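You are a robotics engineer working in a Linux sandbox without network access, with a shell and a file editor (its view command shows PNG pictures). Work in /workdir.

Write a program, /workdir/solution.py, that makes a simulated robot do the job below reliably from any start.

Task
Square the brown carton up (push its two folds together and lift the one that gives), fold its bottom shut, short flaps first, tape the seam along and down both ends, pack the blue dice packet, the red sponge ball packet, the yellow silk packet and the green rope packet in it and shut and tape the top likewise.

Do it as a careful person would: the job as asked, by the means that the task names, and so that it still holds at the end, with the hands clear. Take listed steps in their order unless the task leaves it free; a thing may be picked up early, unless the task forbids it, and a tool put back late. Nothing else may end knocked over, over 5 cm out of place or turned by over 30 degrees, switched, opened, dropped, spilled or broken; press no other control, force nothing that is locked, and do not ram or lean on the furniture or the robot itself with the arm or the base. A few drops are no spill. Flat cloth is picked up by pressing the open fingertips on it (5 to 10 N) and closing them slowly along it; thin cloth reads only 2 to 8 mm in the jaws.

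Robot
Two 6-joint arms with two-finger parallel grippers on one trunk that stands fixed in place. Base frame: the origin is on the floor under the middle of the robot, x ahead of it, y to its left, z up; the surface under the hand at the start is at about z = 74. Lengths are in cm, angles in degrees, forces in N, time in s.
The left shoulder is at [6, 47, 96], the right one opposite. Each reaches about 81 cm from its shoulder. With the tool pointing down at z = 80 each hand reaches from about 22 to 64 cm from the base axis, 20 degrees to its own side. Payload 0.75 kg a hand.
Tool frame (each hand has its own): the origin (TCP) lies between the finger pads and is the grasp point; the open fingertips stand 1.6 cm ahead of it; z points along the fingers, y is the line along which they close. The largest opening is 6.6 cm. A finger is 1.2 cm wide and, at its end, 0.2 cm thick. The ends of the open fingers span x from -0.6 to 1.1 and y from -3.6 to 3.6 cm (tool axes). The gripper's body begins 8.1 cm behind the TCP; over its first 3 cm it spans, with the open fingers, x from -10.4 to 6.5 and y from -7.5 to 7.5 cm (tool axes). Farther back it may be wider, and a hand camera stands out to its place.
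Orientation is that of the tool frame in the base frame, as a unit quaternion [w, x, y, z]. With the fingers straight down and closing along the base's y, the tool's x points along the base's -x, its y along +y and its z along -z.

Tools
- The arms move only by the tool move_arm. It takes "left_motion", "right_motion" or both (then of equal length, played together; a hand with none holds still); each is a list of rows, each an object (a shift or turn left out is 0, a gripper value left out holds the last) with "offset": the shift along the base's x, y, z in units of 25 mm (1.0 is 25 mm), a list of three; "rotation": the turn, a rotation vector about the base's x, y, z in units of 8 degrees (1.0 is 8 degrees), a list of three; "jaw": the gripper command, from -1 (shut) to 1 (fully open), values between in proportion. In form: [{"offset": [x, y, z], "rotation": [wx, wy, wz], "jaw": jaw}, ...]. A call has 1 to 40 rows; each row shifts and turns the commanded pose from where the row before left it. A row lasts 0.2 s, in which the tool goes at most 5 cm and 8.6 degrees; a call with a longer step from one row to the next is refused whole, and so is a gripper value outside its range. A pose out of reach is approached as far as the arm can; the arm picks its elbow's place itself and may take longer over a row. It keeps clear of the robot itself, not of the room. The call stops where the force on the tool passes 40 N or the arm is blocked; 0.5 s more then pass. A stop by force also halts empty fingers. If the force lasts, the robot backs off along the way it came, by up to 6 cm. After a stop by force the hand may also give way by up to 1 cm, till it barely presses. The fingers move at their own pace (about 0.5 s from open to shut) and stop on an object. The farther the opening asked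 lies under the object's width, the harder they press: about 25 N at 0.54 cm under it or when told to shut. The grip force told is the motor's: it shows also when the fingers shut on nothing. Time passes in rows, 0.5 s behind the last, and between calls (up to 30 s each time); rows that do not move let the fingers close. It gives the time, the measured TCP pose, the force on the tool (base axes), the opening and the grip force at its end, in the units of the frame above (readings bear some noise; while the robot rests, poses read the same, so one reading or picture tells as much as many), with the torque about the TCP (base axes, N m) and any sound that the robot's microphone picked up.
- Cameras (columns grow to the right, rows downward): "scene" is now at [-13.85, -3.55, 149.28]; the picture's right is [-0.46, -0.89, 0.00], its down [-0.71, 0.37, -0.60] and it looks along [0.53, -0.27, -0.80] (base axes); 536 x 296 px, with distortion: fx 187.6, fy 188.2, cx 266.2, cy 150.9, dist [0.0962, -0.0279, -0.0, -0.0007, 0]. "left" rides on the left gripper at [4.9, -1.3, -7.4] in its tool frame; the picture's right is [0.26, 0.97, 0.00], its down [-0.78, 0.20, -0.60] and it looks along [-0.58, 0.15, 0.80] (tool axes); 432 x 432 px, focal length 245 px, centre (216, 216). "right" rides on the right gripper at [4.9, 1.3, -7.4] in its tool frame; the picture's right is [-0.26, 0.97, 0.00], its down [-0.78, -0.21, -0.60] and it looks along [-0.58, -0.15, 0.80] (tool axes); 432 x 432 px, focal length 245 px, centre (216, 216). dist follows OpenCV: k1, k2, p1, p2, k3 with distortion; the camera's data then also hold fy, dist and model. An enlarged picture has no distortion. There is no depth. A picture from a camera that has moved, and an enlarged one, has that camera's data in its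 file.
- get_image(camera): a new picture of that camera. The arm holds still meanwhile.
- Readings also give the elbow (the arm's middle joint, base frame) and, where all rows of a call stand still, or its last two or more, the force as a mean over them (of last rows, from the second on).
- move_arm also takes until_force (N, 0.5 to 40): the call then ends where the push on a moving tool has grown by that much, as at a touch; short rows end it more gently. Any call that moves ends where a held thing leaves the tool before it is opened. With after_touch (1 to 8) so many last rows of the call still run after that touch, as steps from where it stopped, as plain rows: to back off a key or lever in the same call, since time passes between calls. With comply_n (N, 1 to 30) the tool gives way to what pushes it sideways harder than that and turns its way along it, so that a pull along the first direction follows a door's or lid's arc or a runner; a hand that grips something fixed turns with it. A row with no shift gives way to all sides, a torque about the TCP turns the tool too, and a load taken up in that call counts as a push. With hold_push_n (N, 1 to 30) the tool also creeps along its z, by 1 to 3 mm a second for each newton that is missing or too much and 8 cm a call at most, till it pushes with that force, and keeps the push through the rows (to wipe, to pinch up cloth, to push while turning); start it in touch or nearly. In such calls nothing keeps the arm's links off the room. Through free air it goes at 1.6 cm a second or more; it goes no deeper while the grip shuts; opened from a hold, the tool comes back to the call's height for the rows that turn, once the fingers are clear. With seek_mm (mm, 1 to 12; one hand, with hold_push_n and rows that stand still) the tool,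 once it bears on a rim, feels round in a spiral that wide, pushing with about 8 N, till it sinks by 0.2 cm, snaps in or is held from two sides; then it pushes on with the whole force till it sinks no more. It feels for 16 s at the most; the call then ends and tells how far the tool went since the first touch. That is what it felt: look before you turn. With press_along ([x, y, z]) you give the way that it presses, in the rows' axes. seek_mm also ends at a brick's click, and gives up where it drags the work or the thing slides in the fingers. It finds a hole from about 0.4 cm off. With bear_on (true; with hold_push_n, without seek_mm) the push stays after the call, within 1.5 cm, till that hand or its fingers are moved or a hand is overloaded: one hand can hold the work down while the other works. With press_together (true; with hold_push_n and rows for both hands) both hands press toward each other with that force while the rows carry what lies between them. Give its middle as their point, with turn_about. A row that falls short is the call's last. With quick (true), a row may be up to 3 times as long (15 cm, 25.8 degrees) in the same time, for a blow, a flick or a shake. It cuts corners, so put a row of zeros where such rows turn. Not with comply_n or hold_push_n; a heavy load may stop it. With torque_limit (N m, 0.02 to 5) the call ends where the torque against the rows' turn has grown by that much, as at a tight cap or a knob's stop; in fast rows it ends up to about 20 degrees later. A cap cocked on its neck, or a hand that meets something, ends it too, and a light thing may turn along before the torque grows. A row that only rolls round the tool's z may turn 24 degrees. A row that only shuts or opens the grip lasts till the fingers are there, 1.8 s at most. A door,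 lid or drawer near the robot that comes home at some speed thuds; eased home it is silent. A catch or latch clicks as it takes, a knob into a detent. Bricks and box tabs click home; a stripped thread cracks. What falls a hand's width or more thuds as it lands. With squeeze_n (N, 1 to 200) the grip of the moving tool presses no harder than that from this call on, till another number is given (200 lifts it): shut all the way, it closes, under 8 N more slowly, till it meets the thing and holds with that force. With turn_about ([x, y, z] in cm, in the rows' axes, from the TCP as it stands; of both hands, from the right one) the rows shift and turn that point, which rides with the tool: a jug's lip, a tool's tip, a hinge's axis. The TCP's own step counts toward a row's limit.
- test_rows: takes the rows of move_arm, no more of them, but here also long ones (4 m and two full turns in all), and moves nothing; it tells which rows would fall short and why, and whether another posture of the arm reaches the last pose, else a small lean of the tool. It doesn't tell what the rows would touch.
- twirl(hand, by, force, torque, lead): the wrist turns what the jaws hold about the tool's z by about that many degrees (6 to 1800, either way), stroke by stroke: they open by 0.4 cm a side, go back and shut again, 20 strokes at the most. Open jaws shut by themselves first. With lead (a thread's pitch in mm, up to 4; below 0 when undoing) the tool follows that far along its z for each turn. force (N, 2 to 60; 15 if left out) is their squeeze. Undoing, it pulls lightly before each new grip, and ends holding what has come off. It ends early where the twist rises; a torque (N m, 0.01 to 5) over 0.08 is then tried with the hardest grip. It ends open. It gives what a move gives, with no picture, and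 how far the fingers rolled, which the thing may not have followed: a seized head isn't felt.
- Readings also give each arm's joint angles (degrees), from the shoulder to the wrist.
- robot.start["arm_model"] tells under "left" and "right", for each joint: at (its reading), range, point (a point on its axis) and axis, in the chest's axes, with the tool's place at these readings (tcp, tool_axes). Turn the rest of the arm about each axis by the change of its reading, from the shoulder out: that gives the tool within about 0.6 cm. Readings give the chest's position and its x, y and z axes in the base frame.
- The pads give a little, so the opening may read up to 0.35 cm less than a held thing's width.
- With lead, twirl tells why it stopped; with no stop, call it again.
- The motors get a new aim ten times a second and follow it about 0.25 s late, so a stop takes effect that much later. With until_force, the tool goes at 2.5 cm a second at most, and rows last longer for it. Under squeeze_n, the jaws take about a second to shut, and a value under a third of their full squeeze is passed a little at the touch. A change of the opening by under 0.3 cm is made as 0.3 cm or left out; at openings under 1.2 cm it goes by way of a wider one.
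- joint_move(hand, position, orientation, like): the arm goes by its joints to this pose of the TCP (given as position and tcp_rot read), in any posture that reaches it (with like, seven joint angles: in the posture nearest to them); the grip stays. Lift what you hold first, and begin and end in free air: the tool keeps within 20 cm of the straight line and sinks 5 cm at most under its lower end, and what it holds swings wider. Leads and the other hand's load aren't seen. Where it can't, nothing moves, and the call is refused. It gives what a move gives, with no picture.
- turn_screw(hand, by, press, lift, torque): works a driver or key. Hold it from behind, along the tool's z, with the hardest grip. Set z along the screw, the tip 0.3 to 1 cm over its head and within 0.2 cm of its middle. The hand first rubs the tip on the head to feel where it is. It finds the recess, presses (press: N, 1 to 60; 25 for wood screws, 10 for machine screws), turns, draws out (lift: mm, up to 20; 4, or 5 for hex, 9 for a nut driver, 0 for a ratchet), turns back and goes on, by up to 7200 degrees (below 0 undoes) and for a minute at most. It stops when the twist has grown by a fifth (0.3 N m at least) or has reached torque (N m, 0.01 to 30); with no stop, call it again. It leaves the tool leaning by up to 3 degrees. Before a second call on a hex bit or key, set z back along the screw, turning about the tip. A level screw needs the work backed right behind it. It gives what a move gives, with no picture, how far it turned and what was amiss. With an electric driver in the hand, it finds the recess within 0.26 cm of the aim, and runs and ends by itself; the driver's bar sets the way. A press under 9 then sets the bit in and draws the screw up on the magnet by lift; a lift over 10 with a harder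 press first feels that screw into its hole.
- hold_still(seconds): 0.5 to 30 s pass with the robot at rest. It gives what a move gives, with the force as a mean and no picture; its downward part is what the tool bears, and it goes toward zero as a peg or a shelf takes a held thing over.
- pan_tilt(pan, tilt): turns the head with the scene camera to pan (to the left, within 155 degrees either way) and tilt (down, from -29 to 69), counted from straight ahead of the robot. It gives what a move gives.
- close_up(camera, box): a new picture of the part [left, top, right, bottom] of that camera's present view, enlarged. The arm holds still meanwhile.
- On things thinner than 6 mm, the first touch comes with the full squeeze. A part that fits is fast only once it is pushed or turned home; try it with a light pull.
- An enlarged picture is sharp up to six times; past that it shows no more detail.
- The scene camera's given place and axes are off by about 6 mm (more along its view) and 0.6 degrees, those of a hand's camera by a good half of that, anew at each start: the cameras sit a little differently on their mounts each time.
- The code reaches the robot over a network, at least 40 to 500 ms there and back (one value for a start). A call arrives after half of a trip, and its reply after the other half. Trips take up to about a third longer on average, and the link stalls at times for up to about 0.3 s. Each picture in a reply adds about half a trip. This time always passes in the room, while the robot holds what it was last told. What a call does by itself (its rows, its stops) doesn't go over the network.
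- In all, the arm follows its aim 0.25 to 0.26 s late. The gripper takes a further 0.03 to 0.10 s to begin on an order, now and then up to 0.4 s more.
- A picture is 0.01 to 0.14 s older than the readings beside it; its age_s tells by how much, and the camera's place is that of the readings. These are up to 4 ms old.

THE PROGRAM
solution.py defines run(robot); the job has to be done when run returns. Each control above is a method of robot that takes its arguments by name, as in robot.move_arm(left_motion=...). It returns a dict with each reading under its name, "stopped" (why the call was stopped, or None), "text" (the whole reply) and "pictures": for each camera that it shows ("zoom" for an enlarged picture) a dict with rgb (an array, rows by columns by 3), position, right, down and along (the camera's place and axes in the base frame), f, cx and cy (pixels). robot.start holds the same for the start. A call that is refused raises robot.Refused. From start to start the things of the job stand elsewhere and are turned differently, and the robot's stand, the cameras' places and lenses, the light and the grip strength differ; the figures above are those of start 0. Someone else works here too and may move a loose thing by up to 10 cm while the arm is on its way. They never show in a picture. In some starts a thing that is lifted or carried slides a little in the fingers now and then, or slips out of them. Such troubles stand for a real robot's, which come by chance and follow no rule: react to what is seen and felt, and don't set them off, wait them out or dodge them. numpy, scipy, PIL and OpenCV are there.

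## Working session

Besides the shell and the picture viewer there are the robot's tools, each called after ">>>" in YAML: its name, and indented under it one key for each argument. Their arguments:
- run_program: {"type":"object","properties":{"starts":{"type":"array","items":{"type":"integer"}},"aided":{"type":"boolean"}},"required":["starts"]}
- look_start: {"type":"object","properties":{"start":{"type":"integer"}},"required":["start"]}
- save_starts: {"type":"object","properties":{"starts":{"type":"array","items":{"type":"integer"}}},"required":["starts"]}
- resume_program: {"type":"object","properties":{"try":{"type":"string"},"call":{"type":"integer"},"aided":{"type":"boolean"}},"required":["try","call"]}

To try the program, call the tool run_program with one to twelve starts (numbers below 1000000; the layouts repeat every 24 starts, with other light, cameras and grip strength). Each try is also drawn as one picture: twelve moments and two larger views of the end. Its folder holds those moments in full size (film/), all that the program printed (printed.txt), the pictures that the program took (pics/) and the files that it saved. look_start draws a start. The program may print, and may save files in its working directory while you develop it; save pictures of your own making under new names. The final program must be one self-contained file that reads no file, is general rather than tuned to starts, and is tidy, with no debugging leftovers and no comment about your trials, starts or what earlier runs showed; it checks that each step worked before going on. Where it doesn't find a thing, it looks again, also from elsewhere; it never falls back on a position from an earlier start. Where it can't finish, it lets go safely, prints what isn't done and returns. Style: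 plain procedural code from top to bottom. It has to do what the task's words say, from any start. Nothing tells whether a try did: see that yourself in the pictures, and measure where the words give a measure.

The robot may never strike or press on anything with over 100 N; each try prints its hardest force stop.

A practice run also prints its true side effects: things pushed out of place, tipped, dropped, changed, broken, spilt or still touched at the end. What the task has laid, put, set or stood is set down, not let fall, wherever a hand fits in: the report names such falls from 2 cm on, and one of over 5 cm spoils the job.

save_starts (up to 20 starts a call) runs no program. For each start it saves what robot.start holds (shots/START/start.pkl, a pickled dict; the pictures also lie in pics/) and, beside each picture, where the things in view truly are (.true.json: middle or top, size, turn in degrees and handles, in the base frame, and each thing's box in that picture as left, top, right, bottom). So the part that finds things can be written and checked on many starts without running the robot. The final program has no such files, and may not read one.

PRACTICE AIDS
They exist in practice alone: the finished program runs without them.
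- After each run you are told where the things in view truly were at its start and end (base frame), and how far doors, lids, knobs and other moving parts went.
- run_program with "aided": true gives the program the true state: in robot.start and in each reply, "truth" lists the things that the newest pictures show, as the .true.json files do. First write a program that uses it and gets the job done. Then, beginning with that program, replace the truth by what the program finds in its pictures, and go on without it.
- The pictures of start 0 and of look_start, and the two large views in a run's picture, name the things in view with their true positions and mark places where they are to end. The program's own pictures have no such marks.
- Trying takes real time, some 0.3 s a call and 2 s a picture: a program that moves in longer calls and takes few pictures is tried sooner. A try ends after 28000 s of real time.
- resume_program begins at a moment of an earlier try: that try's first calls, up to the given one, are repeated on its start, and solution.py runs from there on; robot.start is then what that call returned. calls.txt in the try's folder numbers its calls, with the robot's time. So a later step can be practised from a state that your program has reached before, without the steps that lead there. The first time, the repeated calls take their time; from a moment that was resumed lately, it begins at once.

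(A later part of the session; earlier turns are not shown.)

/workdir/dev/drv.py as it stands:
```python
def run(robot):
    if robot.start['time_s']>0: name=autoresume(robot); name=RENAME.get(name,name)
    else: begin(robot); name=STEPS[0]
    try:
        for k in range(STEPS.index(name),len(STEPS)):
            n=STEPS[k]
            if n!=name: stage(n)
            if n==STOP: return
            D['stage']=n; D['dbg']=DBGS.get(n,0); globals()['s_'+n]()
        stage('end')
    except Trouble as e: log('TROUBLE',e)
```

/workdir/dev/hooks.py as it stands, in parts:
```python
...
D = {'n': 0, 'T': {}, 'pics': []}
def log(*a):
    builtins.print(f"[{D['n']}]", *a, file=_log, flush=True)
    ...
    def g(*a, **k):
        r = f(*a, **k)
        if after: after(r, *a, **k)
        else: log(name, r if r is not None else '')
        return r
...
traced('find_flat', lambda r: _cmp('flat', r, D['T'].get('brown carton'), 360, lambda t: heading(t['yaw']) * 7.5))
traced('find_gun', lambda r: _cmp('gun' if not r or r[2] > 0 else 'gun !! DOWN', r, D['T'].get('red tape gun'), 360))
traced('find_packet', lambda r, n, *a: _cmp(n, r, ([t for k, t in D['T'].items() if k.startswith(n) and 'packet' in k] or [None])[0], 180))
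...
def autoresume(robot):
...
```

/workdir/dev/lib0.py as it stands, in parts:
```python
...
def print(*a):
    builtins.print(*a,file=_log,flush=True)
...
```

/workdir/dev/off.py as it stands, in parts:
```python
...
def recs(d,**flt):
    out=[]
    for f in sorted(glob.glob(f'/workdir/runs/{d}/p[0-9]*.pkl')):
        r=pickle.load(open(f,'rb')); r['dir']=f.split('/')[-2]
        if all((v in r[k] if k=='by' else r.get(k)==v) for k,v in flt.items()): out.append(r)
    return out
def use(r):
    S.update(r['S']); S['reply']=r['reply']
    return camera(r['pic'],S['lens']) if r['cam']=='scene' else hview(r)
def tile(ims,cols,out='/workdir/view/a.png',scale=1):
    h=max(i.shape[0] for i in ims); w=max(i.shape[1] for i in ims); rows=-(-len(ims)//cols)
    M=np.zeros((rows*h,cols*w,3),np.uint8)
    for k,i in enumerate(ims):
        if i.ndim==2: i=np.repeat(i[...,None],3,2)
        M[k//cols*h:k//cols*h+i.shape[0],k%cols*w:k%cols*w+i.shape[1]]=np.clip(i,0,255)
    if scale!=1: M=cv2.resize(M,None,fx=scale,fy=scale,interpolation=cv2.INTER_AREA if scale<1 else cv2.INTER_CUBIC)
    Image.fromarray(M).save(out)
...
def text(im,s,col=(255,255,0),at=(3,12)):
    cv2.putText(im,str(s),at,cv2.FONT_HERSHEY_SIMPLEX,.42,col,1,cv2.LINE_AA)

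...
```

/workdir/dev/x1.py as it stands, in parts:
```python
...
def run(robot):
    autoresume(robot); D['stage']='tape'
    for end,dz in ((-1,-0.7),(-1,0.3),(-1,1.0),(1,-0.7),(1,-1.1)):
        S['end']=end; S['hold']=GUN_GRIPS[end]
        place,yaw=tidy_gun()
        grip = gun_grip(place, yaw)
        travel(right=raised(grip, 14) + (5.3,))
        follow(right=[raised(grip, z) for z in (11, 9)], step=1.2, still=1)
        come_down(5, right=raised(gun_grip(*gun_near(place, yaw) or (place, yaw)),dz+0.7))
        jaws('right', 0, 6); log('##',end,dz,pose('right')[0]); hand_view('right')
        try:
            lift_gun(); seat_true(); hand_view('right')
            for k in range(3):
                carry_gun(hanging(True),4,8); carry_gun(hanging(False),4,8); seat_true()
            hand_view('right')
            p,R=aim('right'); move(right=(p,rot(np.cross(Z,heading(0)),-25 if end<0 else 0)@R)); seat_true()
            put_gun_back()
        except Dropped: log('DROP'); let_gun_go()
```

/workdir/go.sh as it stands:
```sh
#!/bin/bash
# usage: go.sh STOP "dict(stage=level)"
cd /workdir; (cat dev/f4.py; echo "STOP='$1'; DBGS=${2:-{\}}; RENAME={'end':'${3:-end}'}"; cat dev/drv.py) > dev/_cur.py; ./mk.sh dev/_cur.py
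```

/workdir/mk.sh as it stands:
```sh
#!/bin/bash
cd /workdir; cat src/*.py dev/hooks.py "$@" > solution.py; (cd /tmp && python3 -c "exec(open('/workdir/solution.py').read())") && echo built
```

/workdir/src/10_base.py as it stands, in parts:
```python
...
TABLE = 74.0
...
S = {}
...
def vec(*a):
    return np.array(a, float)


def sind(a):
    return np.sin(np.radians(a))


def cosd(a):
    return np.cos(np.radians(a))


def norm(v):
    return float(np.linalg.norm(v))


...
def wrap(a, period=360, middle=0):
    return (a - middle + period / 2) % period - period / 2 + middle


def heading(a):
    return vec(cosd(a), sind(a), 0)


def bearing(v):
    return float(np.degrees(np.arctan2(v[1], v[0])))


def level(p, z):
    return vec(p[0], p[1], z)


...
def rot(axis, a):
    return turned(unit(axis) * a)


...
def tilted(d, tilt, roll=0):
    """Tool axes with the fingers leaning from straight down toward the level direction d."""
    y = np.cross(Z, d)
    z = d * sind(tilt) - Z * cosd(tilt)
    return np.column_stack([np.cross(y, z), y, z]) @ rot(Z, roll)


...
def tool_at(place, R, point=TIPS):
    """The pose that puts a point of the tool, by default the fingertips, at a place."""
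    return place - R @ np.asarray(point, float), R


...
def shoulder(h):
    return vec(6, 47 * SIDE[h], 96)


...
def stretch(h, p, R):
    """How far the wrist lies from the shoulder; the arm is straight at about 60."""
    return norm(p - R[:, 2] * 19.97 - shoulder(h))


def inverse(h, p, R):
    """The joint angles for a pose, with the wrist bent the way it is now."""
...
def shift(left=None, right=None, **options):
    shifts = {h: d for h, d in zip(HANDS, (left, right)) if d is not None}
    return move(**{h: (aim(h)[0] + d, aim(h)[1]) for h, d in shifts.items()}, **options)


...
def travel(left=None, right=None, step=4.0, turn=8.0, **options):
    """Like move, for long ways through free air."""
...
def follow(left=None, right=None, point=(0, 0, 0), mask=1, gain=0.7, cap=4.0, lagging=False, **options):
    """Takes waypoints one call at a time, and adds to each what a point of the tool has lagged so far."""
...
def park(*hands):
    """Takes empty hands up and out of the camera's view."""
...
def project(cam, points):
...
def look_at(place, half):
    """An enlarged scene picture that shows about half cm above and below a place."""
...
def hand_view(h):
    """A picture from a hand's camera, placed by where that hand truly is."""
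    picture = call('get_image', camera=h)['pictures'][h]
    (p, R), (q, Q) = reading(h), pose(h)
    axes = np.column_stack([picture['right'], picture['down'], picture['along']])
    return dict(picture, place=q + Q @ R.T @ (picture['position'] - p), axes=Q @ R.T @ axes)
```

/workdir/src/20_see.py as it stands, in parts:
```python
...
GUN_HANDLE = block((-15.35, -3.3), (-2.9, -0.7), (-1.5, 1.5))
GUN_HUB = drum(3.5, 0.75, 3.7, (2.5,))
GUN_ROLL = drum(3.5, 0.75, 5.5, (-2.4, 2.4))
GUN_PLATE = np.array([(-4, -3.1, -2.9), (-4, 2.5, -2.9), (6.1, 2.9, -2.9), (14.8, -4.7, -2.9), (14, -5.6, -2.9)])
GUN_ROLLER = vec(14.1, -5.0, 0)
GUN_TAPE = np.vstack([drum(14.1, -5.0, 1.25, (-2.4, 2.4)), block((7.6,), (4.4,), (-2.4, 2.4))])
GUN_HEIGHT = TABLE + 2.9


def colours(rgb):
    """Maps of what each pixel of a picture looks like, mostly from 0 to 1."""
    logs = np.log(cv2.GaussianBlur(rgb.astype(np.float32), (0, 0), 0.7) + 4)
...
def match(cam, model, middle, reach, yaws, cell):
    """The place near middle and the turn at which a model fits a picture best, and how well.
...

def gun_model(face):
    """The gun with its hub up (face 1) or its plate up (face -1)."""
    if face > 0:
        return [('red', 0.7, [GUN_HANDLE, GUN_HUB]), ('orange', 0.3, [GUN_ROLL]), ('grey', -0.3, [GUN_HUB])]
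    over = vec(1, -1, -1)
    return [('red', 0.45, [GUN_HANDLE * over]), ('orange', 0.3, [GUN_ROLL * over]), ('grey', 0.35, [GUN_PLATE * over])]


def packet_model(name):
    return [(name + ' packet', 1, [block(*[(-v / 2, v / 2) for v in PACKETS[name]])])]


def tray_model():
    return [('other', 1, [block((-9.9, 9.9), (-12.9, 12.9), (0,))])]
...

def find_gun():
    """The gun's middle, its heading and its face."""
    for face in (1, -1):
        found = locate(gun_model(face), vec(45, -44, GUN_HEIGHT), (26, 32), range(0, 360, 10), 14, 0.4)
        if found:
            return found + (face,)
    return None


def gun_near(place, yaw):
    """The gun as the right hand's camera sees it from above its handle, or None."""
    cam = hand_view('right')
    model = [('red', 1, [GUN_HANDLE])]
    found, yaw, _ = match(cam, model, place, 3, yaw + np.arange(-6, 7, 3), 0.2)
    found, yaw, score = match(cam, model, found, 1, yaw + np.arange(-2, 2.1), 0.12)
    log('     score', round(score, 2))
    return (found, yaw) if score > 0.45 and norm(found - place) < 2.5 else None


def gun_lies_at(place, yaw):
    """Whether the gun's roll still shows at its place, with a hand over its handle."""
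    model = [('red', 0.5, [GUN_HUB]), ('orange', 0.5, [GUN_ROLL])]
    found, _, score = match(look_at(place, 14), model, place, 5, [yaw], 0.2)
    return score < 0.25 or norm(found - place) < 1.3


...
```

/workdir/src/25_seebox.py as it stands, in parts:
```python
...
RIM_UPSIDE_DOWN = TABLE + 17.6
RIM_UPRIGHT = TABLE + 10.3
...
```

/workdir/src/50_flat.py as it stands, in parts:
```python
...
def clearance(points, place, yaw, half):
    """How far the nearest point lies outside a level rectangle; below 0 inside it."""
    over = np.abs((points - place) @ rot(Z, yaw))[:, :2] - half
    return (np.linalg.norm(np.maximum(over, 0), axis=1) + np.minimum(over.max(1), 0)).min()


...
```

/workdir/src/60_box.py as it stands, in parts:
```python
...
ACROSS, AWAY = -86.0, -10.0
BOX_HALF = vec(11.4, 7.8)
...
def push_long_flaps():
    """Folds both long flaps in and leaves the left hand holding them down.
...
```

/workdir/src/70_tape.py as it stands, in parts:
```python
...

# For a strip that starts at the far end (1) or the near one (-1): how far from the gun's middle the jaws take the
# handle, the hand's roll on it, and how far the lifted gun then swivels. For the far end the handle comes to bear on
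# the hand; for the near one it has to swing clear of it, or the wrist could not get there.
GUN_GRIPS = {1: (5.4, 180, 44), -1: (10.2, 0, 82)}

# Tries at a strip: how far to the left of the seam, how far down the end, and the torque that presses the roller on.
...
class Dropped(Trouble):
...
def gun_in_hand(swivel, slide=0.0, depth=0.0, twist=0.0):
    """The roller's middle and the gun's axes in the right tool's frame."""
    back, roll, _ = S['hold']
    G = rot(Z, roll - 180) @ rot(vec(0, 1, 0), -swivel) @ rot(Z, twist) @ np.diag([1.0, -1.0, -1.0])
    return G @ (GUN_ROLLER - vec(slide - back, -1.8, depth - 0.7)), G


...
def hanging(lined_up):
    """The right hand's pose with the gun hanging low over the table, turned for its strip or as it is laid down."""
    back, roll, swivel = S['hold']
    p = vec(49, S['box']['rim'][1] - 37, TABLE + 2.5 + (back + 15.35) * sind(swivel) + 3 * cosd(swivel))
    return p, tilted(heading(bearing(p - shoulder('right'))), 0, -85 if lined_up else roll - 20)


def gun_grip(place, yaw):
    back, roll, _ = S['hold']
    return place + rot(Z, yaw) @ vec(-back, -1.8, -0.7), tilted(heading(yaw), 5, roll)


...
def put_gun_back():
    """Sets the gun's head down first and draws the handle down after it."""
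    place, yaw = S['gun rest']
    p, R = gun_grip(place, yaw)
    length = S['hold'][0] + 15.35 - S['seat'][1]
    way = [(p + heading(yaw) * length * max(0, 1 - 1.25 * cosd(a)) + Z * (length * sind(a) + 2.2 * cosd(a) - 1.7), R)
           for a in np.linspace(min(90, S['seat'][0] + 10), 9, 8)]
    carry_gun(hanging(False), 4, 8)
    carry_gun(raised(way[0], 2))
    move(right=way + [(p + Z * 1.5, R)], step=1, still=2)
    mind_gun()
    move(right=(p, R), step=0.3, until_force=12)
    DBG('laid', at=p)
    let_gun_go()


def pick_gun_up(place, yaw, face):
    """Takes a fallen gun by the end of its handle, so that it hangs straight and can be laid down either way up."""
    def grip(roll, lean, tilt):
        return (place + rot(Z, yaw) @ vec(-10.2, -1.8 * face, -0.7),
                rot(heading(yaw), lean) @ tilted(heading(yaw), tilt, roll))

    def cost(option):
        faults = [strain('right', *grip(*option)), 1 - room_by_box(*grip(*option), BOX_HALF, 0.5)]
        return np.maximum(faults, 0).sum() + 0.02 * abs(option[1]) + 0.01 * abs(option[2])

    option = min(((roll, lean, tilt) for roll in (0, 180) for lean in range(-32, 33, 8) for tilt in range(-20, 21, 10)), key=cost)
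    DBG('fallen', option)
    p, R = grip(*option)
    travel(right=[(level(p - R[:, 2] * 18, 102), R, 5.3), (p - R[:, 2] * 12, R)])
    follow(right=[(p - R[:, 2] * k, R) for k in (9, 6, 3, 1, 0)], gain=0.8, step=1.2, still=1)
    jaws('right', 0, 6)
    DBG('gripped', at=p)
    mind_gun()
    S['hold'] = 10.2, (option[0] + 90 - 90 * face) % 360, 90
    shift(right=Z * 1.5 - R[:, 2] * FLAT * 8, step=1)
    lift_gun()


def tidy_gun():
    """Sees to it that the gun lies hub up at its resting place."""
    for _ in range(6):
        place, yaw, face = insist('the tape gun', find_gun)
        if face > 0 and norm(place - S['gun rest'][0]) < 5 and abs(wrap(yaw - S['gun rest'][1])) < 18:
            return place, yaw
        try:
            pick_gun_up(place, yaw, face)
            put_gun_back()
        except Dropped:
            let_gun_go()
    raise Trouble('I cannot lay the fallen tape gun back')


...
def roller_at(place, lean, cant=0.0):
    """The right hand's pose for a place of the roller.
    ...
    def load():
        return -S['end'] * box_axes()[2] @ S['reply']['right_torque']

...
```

View /workdir/view/a.png

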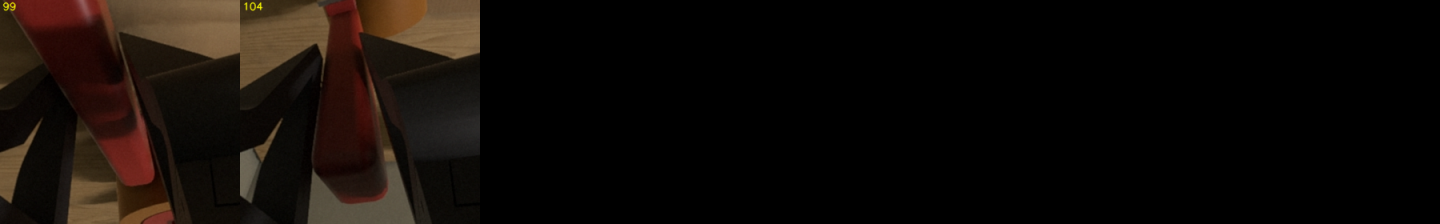

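```bash
cd /workdir; cat > /tmp/t1.py <<'E'
exec(open('/workdir/dev/off.py').read())
ims=[]
for d in ['133_start0','133_start8','133_start14','133_start16','133_start17','134_start1']:
    r=[r for r in recs(d) if 'find_gun' in r['by']][-4]
    cam=use(r); g=r['T']['red tape gun']; uv=project(cam,vec(*g['centre'])).astype(int)
    im=cv2.resize(cam['rgb'][max(0,uv[1]-65):uv[1]+65,uv[0]-75:uv[0]+75],None,fx=1.5,fy=1.5,interpolation=cv2.INTER_CUBIC); text(im,d); ims.append(im)
    print(d,r['n'],g['centre'],g['yaw'],g['tilt'],(vec(*g['handles'][0])-g['centre'])@rot(Z,g['yaw']),g['foot_top_z'])
tile(ims,6)
E
python3 /tmp/t1.py
```

```text
133_start0 379 [55.3, -56.6, 78.9] -46.0 90 [-9.41  0.05 -1.7 ] [67.6, 90.3]
133_start8 286 [48.0, -41.5, 79.2] -74.0 90 [-9.37 -0.02 -1.1 ] [68.7, 89.7]
133_start14 286 [55.3, -52.6, 78.9] -4.0 90 [-9.32 -0.05 -1.7 ] [67.6, 90.3]
133_start16 312 [59.8, -45.1, 79.1] 123.0 90 [-9.04  0.03 -3.1 ] [70.6, 87.6]
133_start17 266 [48.5, -56.5, 78.9] 5.0 90 [-9.33  0.01 -1.7 ] [67.6, 90.3]
134_start1 121 [54.3, -61.7, 78.9] -50.0 90 [-9.3  -0.03 -1.7 ] [67.6, 90.3]
```

View /workdir/view/a.png

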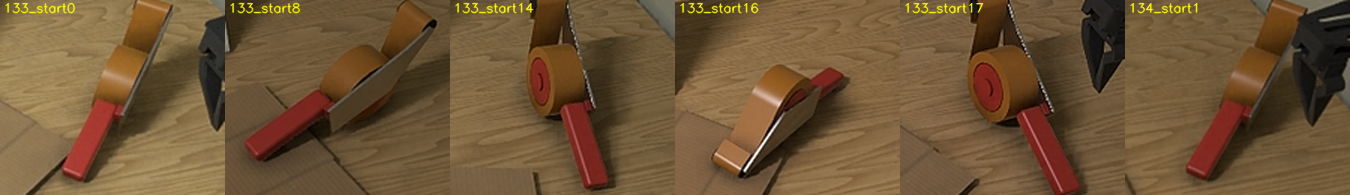

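```bash
cd /workdir; python3 - <<'E'
s=open('src/20_see.py').read()
old=s[s.index('def gun_model'):s.index('def packet_model')]
s=s.replace(old,'''def gun_model(face):
    pitch, height = GUN_FACES[face]
    R = rot(vec(0, -1, 0), pitch) @ rot(vec(1, 0, 0), face)
    handle, hub, roll, tape, plate = (solid @ R.T + Z * (TABLE + height - GUN_HEIGHT)
                                      for solid in (GUN_HANDLE, GUN_HUB, GUN_ROLL, GUN_TAPE, GUN_PLATE))
    if face == 0:
        return [('red', 0.7, [handle, hub]), ('orange', 0.3, [roll]), ('grey', -0.3, [hub])]
    if face == 180:
        return [('red', 0.45, [handle]), ('orange', 0.3, [roll]), ('grey', 0.35, [plate])]
    return [('red', 0.5, [handle]), ('orange', 0.5, [roll, tape])]


''')
s=s.replace('''GUN_HEIGHT = TABLE + 2.9
''','''GUN_HEIGHT = TABLE + 2.9

# How the gun can lie, by its turn about its x: hub up, plate up or on either edge. With its pitch and height then.
GUN_FACES = {0: (0, 2.9), 180: (0, 2.9), -90: (21.3, 4.9), 90: (6.5, 4.6)}
''')
s=s.replace("for face in (1, -1):","for face in GUN_FACES:")
open('src/20_see.py','w').write(s)
E
cat > /tmp/t1.py <<'E'
exec(open('/workdir/dev/off.py').read())
R=[[r for r in recs(d) if 'find_gun' in r['by']][-4] for d in ['133_start0','133_start8','133_start14','133_start16','133_start17','134_start1']]
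R+=[pickle.load(open(f'/workdir/runs/{d}/p{n:04d}.pkl','rb')) for d,n in (('125_start0',964),('125_start1',381),('133_start1',153),('133_start12',283),('133_start12',324),('130_start9',57),('133_start6',235))]
for r in R:
    cam=use(r); g=r['T']['red tape gun']; o=[]
    for face in GUN_FACES:
        p,y,s=match(cam,gun_model(face),level(g['centre'],76.9),8,range(0,360,10),0.4)
        p,y,s=match(cam,gun_model(face),p,2,y+np.arange(-8,9,2),0.15)
        o.append(f"{face} {norm((p-g['centre'])[:2]):.1f} {wrap(y-g['yaw']):4.0f} {s:.2f}")
    print(r['n'],g.get('tilt'),g['centre'],*o,sep=' | ')
E
python3 /tmp/t1.py
```

```text
379 | 90 | [55.3, -56.6, 78.9] | 0 3.6   -2 0.24 | 180 3.1    2 0.27 | -90 1.0    0 0.57 | 90 3.7    2 0.53
286 | 90 | [48.0, -41.5, 79.2] | 0 5.5   10 0.31 | 180 3.5   10 0.37 | -90 1.1   -2 0.58 | 90 1.6   -4 0.35
286 | 90 | [55.3, -52.6, 78.9] | 0 1.0  -10 0.38 | 180 3.7  -10 0.35 | -90 0.9    0 0.56 | 90 1.4    2 0.37
312 | 90 | [59.8, -45.1, 79.1] | 0 4.1   -3 0.18 | 180 3.6   -1 0.22 | -90 3.8   13 0.17 | 90 0.8   -1 0.25
266 | 90 | [48.5, -56.5, 78.9] | 0 2.4  -13 0.36 | 180 4.0  -13 0.33 | -90 0.1   -1 0.53 | 90 0.2    3 0.34
121 | 90 | [54.3, -61.7, 78.9] | 0 1.5    0 0.24 | 180 2.0    0 0.28 | -90 0.7    0 0.57 | 90 3.5    2 0.51
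964 | 180 | [42.4, -48.8, 76.9] | 0 3.3   -3 0.26 | 180 0.4   -3 0.55 | -90 4.0   15 0.25 | 90 1.8    5 0.31
381 | 176 | [43.9, -32.3, 76.7] | 0 4.5  156 0.16 | 180 0.7   -2 0.49 | -90 3.3    4 0.24 | 90 4.2  -20 0.19
153 | 176 | [36.2, -55.8, 76.7] | 0 0.6  -16 0.26 | 180 0.8    2 0.40 | -90 2.3  -20 0.28 | 90 0.5  -10 0.22
283 | 180 | [64.4, -50.7, 76.9] | 0 1.6  -19 0.23 | 180 1.4   -1 0.41 | -90 3.3  -21 0.18 | 90 1.1    1 0.26
324 | 176 | [35.1, -59.9, 76.7] | 0 1.6  -17 0.27 | 180 2.1    1 0.37 | -90 2.4  -19 0.29 | 90 0.8   -9 0.23
57 | 0 | [56.0, -58.0, 76.9] | 0 0.5    0 0.69 | 180 0.6   18 0.34 | -90 1.9   20 0.37 | 90 1.7   10 0.33
235 | 0 | [52.2, -54.0, 76.9] | 0 0.4    1 0.68 | 180 0.4   19 0.26 | -90 11.8  -15 0.22 | 90 3.3   -1 0.31
```

```bash
cd /workdir; python3 - <<'E'
s=open('src/20_see.py').read()
old=s[s.index('def find_gun'):s.index('def gun_lies_at')]
s=s.replace(old,'''def find_gun():
    """The gun's middle, its heading and the way that it lies."""
    def best(cam, *search):
        return max((match(cam, gun_model(face), *search) + (face,) for face in GUN_FACES), key=lambda fit: fit[2])

    middle = vec(48, -46, GUN_HEIGHT)
    place, yaw, _, _ = best(look_at(middle, 34), middle, (26, 32), range(0, 360, 10), 0.4)
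    cam = look_at(place, 15)
    place, yaw, _, face = best(cam, place, 6, yaw + np.arange(-28, 29, 4), 0.2)
    place, yaw, score = match(cam, gun_model(face), place, 1.5, yaw + np.arange(-4, 4.1), 0.12)
    log('     score', round(score, 2), face)
    return (place, yaw, face) if score > (0.24 if face else 0.35) else None


def gun_near(place, yaw, face):
    """The gun as the right hand's camera sees it from above its handle, if that is about where it was expected."""
    cam = hand_view('right')
    model = [('red', 1, [GUN_HANDLE @ rot(vec(1, 0, 0), face)])]
    found, turn, _ = match(cam, model, place, 3, yaw + np.arange(-6, 7, 3), 0.2)
    found, turn, score = match(cam, model, found, 1, turn + np.arange(-2, 2.1), 0.12)
    return (found, turn) if score > 0.45 and norm(found - place) < 2.5 else (place, yaw)


''')
s=s.replace("def gun_model(face):\n","def gun_model(face):\n",1)
open('src/20_see.py','w').write(s)

s=open('src/70_tape.py').read()
def rep(a,b):
    global s
    assert a in s,a
    s=s.replace(a,b)
rep("gun_grip(*gun_near(place, yaw) or (place, yaw))","gun_grip(*gun_near(place, yaw, 0))")
rep("vec(-10.2, -1.8 * face, -0.7)","vec(-10.2, -1.8 * cosd(face), 0)")
rep('''    p, R = grip(*option)
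    travel(right=[(level(p - R[:, 2] * 18, 102), R, 5.3), (p - R[:, 2] * 12, R)])
    follow(right=[(p - R[:, 2] * k, R) for k in (9, 6, 3, 1, 0)], gain=0.8, step=1.2, still=1)
''','''    p, R = grip(*option)
    travel(right=[(level(p - R[:, 2] * 18, 102), R, 5.3), (p - R[:, 2] * 10, R)], still=2)
    place, yaw = gun_near(place, yaw, face)
    p, R = grip(*option)
    follow(right=[(p - R[:, 2] * k, R) for k in (8, 5, 2.5, 1, 0)], gain=0.8, step=1.2, still=1)
''')
rep("(option[0] + 90 - 90 * face) % 360","(option[0] + face) % 360")
rep('''def tidy_gun():''','''def tip_gun(place, yaw, face):
    """Tips a gun that stands on edge onto its plate, or the other way where the box leaves no room for that."""
    roll = level(place + heading(yaw) * 3, TABLE + 8.5)
    d = heading(yaw + face)
    if clearance([roll + d * 10], S['box']['rim'], S['box']['yaw'], BOX_HALF) < 0:
        d = -d
    R = tilted(heading(bearing(roll - shoulder('right'))), 10)
    travel(right=tool_at(roll - d * 6 + Z * 13, R) + (0,))
    follow(right=[tool_at(roll - d * 6 + Z * z, R) for z in (6, 0)], step=1.5)
    shift(right=d * 9, step=0.6, still=3)
    park('right')


def tidy_gun():''')
rep("if face > 0 and norm","if face == 0 and norm")
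rep('''        try:
            pick_gun_up(place, yaw, face)
''','''        if abs(face) == 90:
            tip_gun(place, yaw, face)
            continue
        try:
            pick_gun_up(place, yaw, face)
''')
open('src/70_tape.py','w').write(s)
s=open('dev/hooks.py').read()
rep("'gun' if not r or r[2] > 0 else 'gun !! DOWN'","'gun' if not r or r[2] == 0 else f'gun !! FACE {r[2]}'")
open('dev/hooks.py','w').write(s)
E
sed -i 's/gun_near(place, yaw) or (place, yaw)/gun_near(place, yaw, 0)/; s/for end,dz in .*/for end,dz in ((-1,0.3),(-1,1.0),(1,-0.7),(1,-1.1),(1,0),(-1,-0.7)):/; s/for k in range(3)/for k in range(5)/; /move(right=(p,rot(np.cross/d; s/carry_gun(hanging(False),4,8); seat_true()/carry_gun(hanging(False),4,8)/; s/^            hand_view(.right.)$/            seat_true()/' dev/x1.py; cat dev/x1.py | tail -8; ./mk.sh dev/x1.py
```

```text
        jaws('right', 0, 6); log('##',end,dz,pose('right')[0]); hand_view('right')
        try:
            lift_gun(); seat_true(); hand_view('right')
            for k in range(5):
                carry_gun(hanging(True),4,8); carry_gun(hanging(False),4,8)
            seat_true()
            put_gun_back()
        except Dropped: log('DROP'); let_gun_go()
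built
```

>>> resume_program:
  try: "133_start1"
  call: 87
  aided: true

```text
start 1: the program ran to its end; ended at 752 s after 205 calls; force stops 0; side effects: none; picture: runs/135_start1/film.png
truly, at the start (base frame, cm): brown carton middle [43.5, -13.8, 74.2], turned -91.0 degrees; blue dice packet middle [52.5, 6.3, 76.0], turned 4.0 degrees; brown carton inside top [39.0, -13.7, 81.8], turned -91.0 degrees; red sponge ball packet middle [46.9, 12.8, 76.5], turned -1.0 degrees; yellow silk packet middle [51.9, 19.4, 75.8], turned 3.0 degrees; green rope packet middle [47.8, 25.6, 76.3], turned -2.0 degrees; brown carton front bottom flap middle [34.6, -13.6, 74.2], turned to 0.0 degrees (shut 90.0, open 0.0); brown carton left bottom flap middle [35.1, -10.1, 74.8], turned to 0.0 degrees (shut 90.0, open 0.0); brown carton left wall middle [43.6, -10.3, 74.8], turned to 2.0 degrees (shut 90.0, open 0.0); brown carton back bottom flap middle [34.4, -28.6, 75.1], turned to 0.0 degrees (shut 90.0, open 0.0); brown carton back wall middle [43.3, -28.8, 75.1], turned to 178.0 degrees (shut 90.0, open 0.0); brown carton front top flap middle [52.4, -13.9, 74.2], turned to 0.0 degrees (shut 90.0, open 0.0); brown carton left top flap middle [52.1, -10.4, 74.8], turned to 0.0 degrees (shut 90.0, open 0.0); brown carton back top flap middle [52.2, -28.9, 75.1], turned to 0.0 degrees (shut 90.0, open 0.0); stock tray middle [49.9, 15.8, 74.6], turned 1.0 degrees; red tape gun middle [54.1, -47.1, 76.9], turned 3.0 degrees
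truly, at the end (base frame, cm): blue dice packet middle [52.5, 6.3, 76.0], turned 4.0 degrees; brown carton inside top [39.0, -13.7, 81.8], turned -91.0 degrees; red sponge ball packet middle [46.9, 12.8, 76.5], turned -1.0 degrees; yellow silk packet middle [51.9, 19.4, 75.8], turned 3.0 degrees; green rope packet middle [47.8, 25.6, 76.3], turned -2.0 degrees; brown carton right bottom flap middle [34.7, -32.1, 74.4], turned to -0.0 degrees (shut 90.0, open 0.0); brown carton back bottom flap middle [34.4, -28.6, 75.1], turned to 0.0 degrees (shut 90.0, open 0.0); red tape gun middle [53.4, -50.4, 76.9], turned 15.0 degrees; brown carton back wall middle [43.3, -28.8, 75.1], turned to 178.0 degrees (shut 90.0, open 0.0); brown carton back top flap middle [52.2, -28.9, 75.1], turned to 0.0 degrees (shut 90.0, open 0.0)
truly, parts that move: brown carton front bottom flap turns from 90 (shut) to 0 (open) degrees: 0 at the start, 0 to 0 on the way, 0 at the end; brown carton left bottom flap turns from 90 (shut) to 0 (open) degrees: 0 at the start, 0 to 0 on the way, 0 at the end; brown carton left wall turns from 90 (shut) to 0 (open) degrees: 2 at the start, 2 to 2 on the way, 2 at the end; brown carton back bottom flap turns from 90 (shut) to 0 (open) degrees: 0 at the start, 0 to 0 on the way, 0 at the end; brown carton back wall turns from 90 (shut) to 0 (open) degrees: 178 at the start, 178 to 178 on the way, 178 at the end; brown carton front top flap turns from 90 (shut) to 0 (open) degrees: 0 at the start, 0 to 0 on the way, 0 at the end; brown carton left top flap turns from 90 (shut) to 0 (open) degrees: 0 at the start, 0 to 0 on the way, 0 at the end; brown carton back top flap turns from 90 (shut) to 0 (open) degrees: 0 at the start, 0 to 0 on the way,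 0 at the end
```

```bash
cd /workdir; grep -v -E "score|gun near" runs/135_start1/log.txt | cut -c1-130
```

```text
[87] 133_start1 tape 0.26
[89] gun [ 54.2 -49.7  76.9] 18 err [-0.1  0.2] 0
[98] ## -1 0.3 [ 45.1 -54.8  77.2]
[103]    TCP in gun [-11.7  -1.7  -0.8] swivel 82 pry -0.1 gap 2.18
[115]    TCP in gun [-11.7  -1.7  -1. ] swivel 82 pry -0.1 gap 2.18
[127] gun [ 53.9 -49.8  76.9] 17 err [-0.1  0.1] -1
[136] ## -1 1.0 [ 44.8 -54.8  77.8]
[141]    TCP in gun [-11.6  -1.7  -0.2] swivel 80 pry -0.1 gap 2.18
[153]    TCP in gun [-11.8  -1.7  -0.1] swivel 82 pry 0.1 gap 2.18
[165] gun [ 54.1 -49.8  76.9] 17 err [-0.1  0.1] -1
[174] ## 1 -0.7 [ 49.7 -52.4  76.1]
[179]    TCP in gun [-5.6 -1.6 -1.8] swivel 45 pry -0.3 gap 2.18
[191]    TCP in gun [-6.1 -1.7 -1.2] swivel 49 pry -0.0 gap 2.18
[202] gun [ 54.1 -49.9  76.9] 16 err [-0.1  0.1] -1
[211] ## 1 -1.1 [ 49.4 -51.8  75.8]
[216]    TCP in gun [-5.6 -1.7 -1.4] swivel 14 pry 0.1 gap 1.98
[228]    TCP in gun [-5.6 -1.8 -1.4] swivel 17 pry 0.1 gap 1.95
[239] gun [ 53.9 -50.   76.9] 17 err [-0.1  0.2] 0
[248] ## 1 0 [ 49.4 -52.7  76.9]
[253]    TCP in gun [-5.9 -1.6 -1. ] swivel 51 pry -0.1 gap 2.18
[265]    TCP in gun [-6.3 -1.7 -0.7] swivel 52 pry 0.2 gap 2.18
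[276] gun [ 54.1 -50.   76.9] 17 err [-0.1  0.1] -1
[285] ## -1 -0.7 [ 44.9 -55.1  76.1]
[287]   STOP row 8 (right hand): the held thing left the tool; the commanded pose is now the call move
[288] DROP
```

```bash
cd /workdir; python3 - <<'E'
s=open('src/70_tape.py').read()
def rep(a,b):
    global s
    assert a in s,a
    s=s.replace(a,b)
rep('''# For a strip that starts at the far end (1) or the near one (-1): how far from the gun's middle the jaws take the
# handle, the hand's roll on it, and how far the lifted gun then swivels. For the far end the handle comes to bear on
# the hand; for the near one it has to swing clear of it, or the wrist could not get there.
GUN_GRIPS = {1: (5.4, 180, 44), -1: (10.2, 0, 82)}
''','''# For a strip that starts at the far end (1) or the near one (-1): where the pads take the handle in the gun's axes,
# the hand's roll on it, and how far the lifted gun then swivels about the pads. For the far end the handle comes to
# bear on the hand; for the near one it has to swing clear of it, or the wrist could not get there.
GUN_GRIPS = {1: (vec(-5.1, -1.8, -1.0), 180, 51), -1: (vec(-10.4, -1.8, -0.5), 0, 82)}
PADS = vec(0.3, 0, 1.2)
''')
rep('''    back, roll, _ = S['hold']
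    G =''','''    spot, roll, _ = S['hold']
    G =''')
rep("return G @ (GUN_ROLLER - vec(slide - back, -1.8, depth - 0.7)), G","return PADS + G @ (GUN_ROLLER - spot - vec(slide, 0, depth)), G")
rep('''    back, roll, swivel = S['hold']
    p = vec(49, S['box']['rim'][1] - 37, TABLE + 2.5 + (back + 15.35) * sind(swivel) + 3 * cosd(swivel))''',
'''    spot, roll, swivel = S['hold']
    p = vec(49, S['box']['rim'][1] - 37, TABLE + 3.7 + (15.35 - spot[0]) * sind(swivel) + 2.5 * cosd(swivel))''')
rep('''    back, roll, _ = S['hold']
    return place + rot(Z, yaw) @ vec(-back, -1.8, -0.7), tilted(heading(yaw), 5, roll)''','''    spot, roll, _ = S['hold']
    return tool_at(place + rot(Z, yaw) @ spot, tilted(heading(yaw), 5, roll), PADS)''')
rep("length = S['hold'][0] + 15.35 - S['seat'][1]","length = 15.35 - S['hold'][0][0] - S['seat'][1]")
rep('''        return (place + rot(Z, yaw) @ vec(-10.2, -1.8 * cosd(face), 0),
                rot(heading(yaw), lean) @ tilted(heading(yaw), tilt, roll))''','''        return tool_at(place + rot(Z, yaw) @ (spot * vec(1, cosd(face), 1)),
                       rot(heading(yaw), lean) @ tilted(heading(yaw), tilt, roll), PADS)''')
rep('''    def grip(roll, lean, tilt):''','''    spot = GUN_GRIPS[-1][0]

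    def grip(roll, lean, tilt):''')
rep("S['hold'] = 10.2, (option[0] + face) % 360, 90","S['hold'] = spot, (option[0] + face) % 360, 90")
open('src/70_tape.py','w').write(s)
E
cat > /tmp/t1.py <<'E'
exec(open('/workdir/dev/off.py').read())
r=pickle.load(open('/workdir/runs/135_start1/p0089.pkl','rb')); use(r)
S['reply']['right_joint angles'][5]=80
for end,sws in ((1,(38,45,52,57)),(-1,(78,84,94))):
  S['end']=end; S['hold']=GUN_GRIPS[end]
  for rim in ((41,-16),(41,-22),(43,-20)):
    for z,lean in ((RIM_UPSIDE_DOWN,-1 if end>0 else -3),(RIM_UPRIGHT,3)):
      S['box']=dict(rim=vec(*rim,z),yaw=AWAY); o=[]
      for sw in sws:
        S['grip']=gun_in_hand(sw)
        f=lambda pl,l,k:(stretch('right',*roller_at(vec(*pl),l,k)),inverse('right',*roller_at(vec(*pl),l,k))[4])
        cant=next((k for k in range(10) if f((12.6,0,-1),lean,k)[0]<58 and f((12.6,0,-1),lean,k)[1]<119),10)
        o.append(f"{sw}: c{cant} "+' '.join('%.0f/%.0f'%f(pl,l,k) for pl,l,k in (((15.5,0,end-1),lean,cant+2),((12.6,0,-1),lean,cant))+((((10.8,0,4),15,0),((-10.3,0,1.6),15,0)) if end>0 else ())))
      print(end,rim,z,*o,sep=' | ')
E
python3 /tmp/t1.py
```

```text
1 | (41, -16) | 91.6 | 38: c0 58/76 56/71 51/61 39/40 | 45: c0 60/84 58/78 53/65 41/47 | 52: c4 60/88 58/81 55/71 43/55 | 57: c8 60/89 58/83 56/76 45/60
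1 | (41, -16) | 84.3 | 38: c0 53/61 51/57 47/51 33/28 | 45: c0 54/65 52/60 49/54 36/33 | 52: c0 56/70 54/66 50/58 38/41 | 57: c0 57/75 55/70 51/61 39/47
1 | (41, -22) | 91.6 | 38: c0 57/79 55/75 50/66 36/47 | 45: c0 59/85 56/80 51/69 38/52 | 52: c0 60/95 58/87 53/73 40/57 | 57: c4 60/96 58/88 54/76 42/62
1 | (41, -22) | 84.3 | 38: c0 52/66 50/62 46/57 30/36 | 45: c0 53/68 51/64 47/58 33/39 | 52: c0 55/72 52/67 48/60 35/44 | 57: c0 56/75 53/71 49/62 36/48
1 | (43, -20) | 91.6 | 38: c0 59/82 57/76 52/66 38/46 | 45: c2 60/88 58/81 53/69 40/50 | 52: c7 60/91 58/83 55/74 42/56 | 57: c10 60/94 58/86 56/78 43/61
1 | (43, -20) | 84.3 | 38: c0 54/66 52/62 48/56 32/35 | 45: c0 55/69 53/65 49/58 34/38 | 52: c0 57/74 55/69 51/61 37/43 | 57: c0 58/79 56/73 52/64 38/48
-1 | (41, -16) | 91.6 | 78: c5 53/112 56/118 | 84: c1 54/111 56/117 | 94: c0 52/101 54/106
-1 | (41, -16) | 84.3 | 78: c0 52/107 55/113 | 84: c0 51/101 53/106 | 94: c0 48/89 51/95
-1 | (41, -22) | 91.6 | 78: c2 51/114 53/118 | 84: c0 51/110 53/114 | 94: c0 49/99 51/104
-1 | (41, -22) | 84.3 | 78: c0 48/104 51/109 | 84: c0 47/98 50/103 | 94: c0 44/88 47/93
-1 | (43, -20) | 91.6 | 78: c3 52/113 55/118 | 84: c0 53/111 55/116 | 94: c0 50/100 53/105
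-1 | (43, -20) | 84.3 | 78: c0 50/106 53/111 | 84: c0 49/99 52/105 | 94: c0 46/89 49/94
```

```bash
cd /workdir; sed -i 's/(vec(-5.1, -1.8, -1.0), 180, 51)/(vec(-4.8, -1.8, -1.1), 180, 48)/' src/70_tape.py; ./go.sh flip "dict()"
```

```text
built
```

>>> resume_program:
  try: "125_start1"
  call: 262
  aided: true

```text
start 1: the program ran to its end; ended at 880 s after 177 calls; force stops 0; side effects: none; picture: runs/136_start1/film.png
truly, at the start (base frame, cm): brown carton middle [43.5, -13.8, 74.2], turned -91.0 degrees; blue dice packet middle [52.5, 6.3, 76.0], turned 4.0 degrees; brown carton inside top [39.0, -13.7, 81.8], turned -91.0 degrees; red sponge ball packet middle [46.9, 12.8, 76.5], turned -1.0 degrees; yellow silk packet middle [51.9, 19.4, 75.8], turned 3.0 degrees; green rope packet middle [47.8, 25.6, 76.3], turned -2.0 degrees; brown carton front bottom flap middle [34.6, -13.6, 74.2], turned to 0.0 degrees (shut 90.0, open 0.0); brown carton left bottom flap middle [35.1, -10.1, 74.8], turned to 0.0 degrees (shut 90.0, open 0.0); brown carton left wall middle [43.6, -10.3, 74.8], turned to 2.0 degrees (shut 90.0, open 0.0); brown carton back bottom flap middle [34.4, -28.6, 75.1], turned to 0.0 degrees (shut 90.0, open 0.0); brown carton back wall middle [43.3, -28.8, 75.1], turned to 178.0 degrees (shut 90.0, open 0.0); brown carton front top flap middle [52.4, -13.9, 74.2], turned to 0.0 degrees (shut 90.0, open 0.0); brown carton left top flap middle [52.1, -10.4, 74.8], turned to 0.0 degrees (shut 90.0, open 0.0); brown carton back top flap middle [52.2, -28.9, 75.1], turned to 0.0 degrees (shut 90.0, open 0.0); stock tray middle [49.9, 15.8, 74.6], turned 1.0 degrees; red tape gun middle [54.1, -47.1, 76.9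], turned 3.0 degrees
truly, at the end (base frame, cm): brown carton middle [41.4, -24.3, 86.6], turned -6.0 degrees; blue dice packet middle [52.5, 6.3, 76.0], turned 4.0 degrees; brown carton inside top [42.2, -16.7, 91.1], turned -6.0 degrees; red sponge ball packet middle [46.9, 12.8, 76.5], turned -1.0 degrees; yellow silk packet middle [51.9, 19.4, 75.8], turned 3.0 degrees; green rope packet middle [47.8, 25.6, 76.3], turned -2.0 degrees; brown carton front bottom flap middle [41.8, -20.5, 91.7], turned to 90.1 degrees (shut 90.0, open 0.0); brown carton left bottom flap middle [34.9, -15.9, 91.0], turned to 94.9 degrees (shut 90.0, open 0.0); brown carton left wall middle [31.1, -15.5, 86.6], turned to 89.5 degrees (shut 90.0, open 0.0); brown carton front top flap middle [41.4, -24.3, 77.8], turned to -0.0 degrees (shut 90.0, open 0.0); red tape gun middle [54.5, -49.9, 76.9], turned 17.0 degrees; brown carton right bottom flap middle [49.6, -17.4, 90.9], turned to 96.2 degrees (shut 90.0, open 0.0); brown carton back bottom flap middle [42.7, -12.8, 91.7], turned to 90.7 degrees (shut 90.0, open 0.0); brown carton left top flap middle [31.1, -15.5, 78.2], turned to 0.0 degrees (shut 90.0, open 0.0); brown carton right wall middle [53.4, -17.9, 86.6], turned to 89.5 degrees (shut 90.0, open 0.0); red t-shirt middle [64.4, 42.6, 79.0], its own corners (two of the hem, then the upper outer ends) [[60.1, 32.8, 74.6], [61.9, 36.0, 74.5], [68.4, 33.0, 77.4], [66.9, 33.0, 74.8]], the middle of its top edge [66.6, 48.4, 82.3], 12% lying open
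truly, parts that move: brown carton front bottom flap turns from 90 (shut) to 0 (open) degrees: 0 at the start, 0 to 90.7 on the way, 90.1 at the end; brown carton left bottom flap turns from 90 (shut) to 0 (open) degrees: 0 at the start, 0 to 96.4 on the way, 94.9 at the end; brown carton left wall turns from 90 (shut) to 0 (open) degrees: 2 at the start, 2 to 89.5 on the way, 89.5 at the end; brown carton back bottom flap turns from 90 (shut) to 0 (open) degrees: 0 at the start, 0 to 90.7 on the way, 90.7 at the end; brown carton back wall turns from 90 (shut) to 0 (open) degrees: 178 at the start, 90.5 to 178 on the way, 90.5 at the end; brown carton front top flap turns from 90 (shut) to 0 (open) degrees: 0 at the start, -2.5 to 0 on the way, -0 at the end; brown carton left top flap turns from 90 (shut) to 0 (open) degrees: 0 at the start, 0 to 0 on the way, 0 at the end; brown carton back top flap turns from 90 (shut) to 0 (open) degrees: 0 at the start, 0 to 7.1 on the way, 1.8 at the end
```

```bash
cd /workdir; grep -v -E "score|gun near" runs/136_start1/log.txt | cut -c1-190
```

```text
[262] 125_start1 tape 0.40
[263] box [ 41.9 -16.   91.6] -5 fit 0.60 err [-0.4  0.1] 1 skew 2/1 [90 90 87 90] [90 96 89 91]
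[265] gun [ 54.2 -49.7  76.9] 17 err [-0.   0.2] -1
[281] seat [47.8  0.1 -0.3 -1.9] 62 true tilt 100 est 82.0
[285] seat [47.5  0.3 -0.5 -3. ] 64 true tilt 102 est 80.0
[304] wall 1 -6:-0.2 -6:0.1 -6:0.2 -6:0.3 -6:0.3 -6:0.4 -6:0.6 -6:0.8 -6:1.0 -5:1.4 -4:1.1R -3:1.0R -2:0.8 -2:0.8 -1:0.8 push 3.7
[309] seat [46.1  0.2 -0.7 -4.1] 51 true tilt 90 est 88.2
[333] seat [45.6 -1.2 -0.7 -2.1] 69 true tilt 91 est 89.4
[343]   >> heard: snap
[360] box [ 41.9 -16.5  91.6] -6 fit 0.94 err [-0.3  0.1] 0 skew 0/1 [90 90 89 90] [90 93 90 90]
[361]    taped [83 84 83 82 82 84 84 85 84 84 82 84 84 84 86 86]
[361] is_taped (1, True) True
[365]    taped [35 29 27 33 27 26 26 26 32 31 28]
[365] is_taped (1, False) True
[366]    taped [-1  2  3  1  1  1  0  2  1  1  1]
[366] is_taped (-1, False) False
[377] box [ 42.  -16.7  91.6] -7 fit 0.82 err [-0.2 -0.1] -1 skew -0/1 [90 90 91 91] [95 93 91 90]
[379] gun [ 54.9 -49.5  76.9] 16 err [-0.1  0.2] -1
[395] seat [80.9 -0.4 -0.2  1.2] 103 true tilt 80 est 82.0
[399] seat [79.5 -0.1 -0.2  1.2] 62 true tilt 83 est 83.9
[420] wall -1 -6:0.0 -6:0.0 -6:-0.1 -6:0.0 -6:0.4 -6:0.3 -6:0.3 -6:0.5 -6:0.5 -6:0.8 -6:1.1 -5:1.2 -4:1.2R -3:1.2R -2:1.3 -2:1.0 -1:0.9R push 4.2
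[422]   >> heard: snap
[438] box [ 42.  -16.5  91.6] -6 fit 0.93 err [-0.3  0.1] 0 skew -1/0 [90 90 88 91] [90 95 91 90]
[439]    taped [86 84 80 83 85 81 81 84 81 84 84]
[439] is_taped (-1, False) True
[439] #### ck flip t=877.1
```

```bash
cd /workdir; awk -F'[][]' '$2>=682 && $2<=900' runs/125_start3/log.txt | cut -c1-170; cat > dev/x1.py <<'E'
def run(robot):
    autoresume(robot); D.update(stage='long2',dbg=3,at=S['box']['rim'],half=17)
    push_long_flaps()
E
./mk.sh dev/x1.py
```

```text
[682] box [ 42.  -26.4  84.3] -86 fit 0.96 err [ 0.1 -0.1] -0 skew -1/-1 [  0   0 -47 -25] [  0   0 -51 -23]
[682]      T blue dice packet [39.2, -32.1, 76.1] yaw=95.0 tilt=0
[682]      T red sponge ball packet [44.8, -20.5, 76.6] yaw=-89.0 tilt=0
[682]      T yellow silk packet [45.7, -30.4, 75.9] yaw=94.0 tilt=0
[682]      T green rope packet [38.2, -21.4, 76.4] yaw=-88.0 tilt=0
[682] #### ck short2 t=1133.8
[702] box [ 41.2 -16.   84.3] -88 fit 1.02 err [0.1 0.1] 0 skew -1/-1 [  0   2 -47 -21] [  0   2 -47 -19]
[723] box [ 41.1 -16.2  84.3] -87 fit 1.00 err [ 0.1 -0. ] 1 skew -1/-1 [ 55  58 -46 -22] [ 54  58 -46 -19]
[723] #### ck tuck2 t=1194.2
[743] box [ 43.5 -15.9  84.3] -11 fit 1.04 err [-0.1  0.1] 0 skew 0/0 [ 55  56 -52 -21] [ 54  57 -52 -19]
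[766]   MOVED blue dice packet [ 46.4 -20.3  76.1] [47.4, -20.5, 76.1] hand 15 ['tuck_short_flaps', 'tuck', 'move', 'call']
[766]   MOVED red sponge ball packet [ 36.4 -11.8  76.6] [37.5, -12.0, 76.6] hand 6 ['tuck_short_flaps', 'tuck', 'move', 'call']
[766]   MOVED yellow silk packet [ 46.4 -13.5  75.9] [47.4, -13.7, 75.9] hand 13 ['tuck_short_flaps', 'tuck', 'move', 'call']
[766]   MOVED green rope packet [ 35.7 -18.5  76.4] [36.7, -18.7, 76.4] hand 7 ['tuck_short_flaps', 'tuck', 'move', 'call']
[770] box [ 42.6 -16.5  84.3] -10 fit 1.12 err [-0. -0.] -0 skew -0/-0 [ 86  78 -51 -21] [ 89  81 -51 -19]
[770] #### ck long2 t=1306.0
[834] box [ 39.2 -20.6  84.3] 8 fit 0.31 err [-1.3  7.1] -0 skew 1/-1 [90 90 89 92] [ 89  86 -98  53]
[835] box [ 39.2 -20.6  84.3] 8 fit 0.33 err [-1.3  7.1] -0 skew 1/-1 [90 90 89 92] [ 89  86 -98  53]
[836] box [ 39.3 -20.2  84.3] 8 fit 0.30 err [-1.2  7.5] -0 skew 1/-1 [88 89 58 92] [ 89  86 -98  53]
[837] box [ 39.6 -22.6  84.3] 9 fit 0.36 err [-0.9  5.1] 1 skew 0/-1 [89 87 25 16] [ 89  86 -98  53]
[837] #### ck tape2 t=1390.9
[838] box [ 40.3 -28.1  84.3] 6 fit 0.46 err [-0.2 -0.4] -2 skew -1/-1 [90 90 89 92] [ 89  86 -98  53]
[839] box [ 40.2 -28.1  84.3] 7 fit 0.49 err [-0.3 -0.4] -1 skew -2/-1 [90 90 88 94] [ 89  86 -98  53]
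[841] gun [ 51.7 -47.7  76.9] 27 err [0.1 0.2] -1
[845]      score 0.66
[845] gun near [ 52.4 -47.4  76.9] 28 err [0.8 0.5] 0
[857] seat [44.6  0.  -0.6 -1.2] 25 true tilt 100 est 81.7
[861] seat [44.7 -0.1 -0.8 -1.7] 58 true tilt 93 est 88.4
[881] wall 1 -6:-0.2 -6:0.1 -6:0.4 -6:0.4 -6:0.4R -6:0.4 -6:0.4 -6:0.7 -6:0.8 -6:0.9 -5:1.1 -4:1.0 -3:0.9 -2:0.9 -2:0.9 -1:1.0 push 4.7
[886] seat [43.  -0.5 -0.8 -2. ] 35 true tilt 89 est 88.2
built
```

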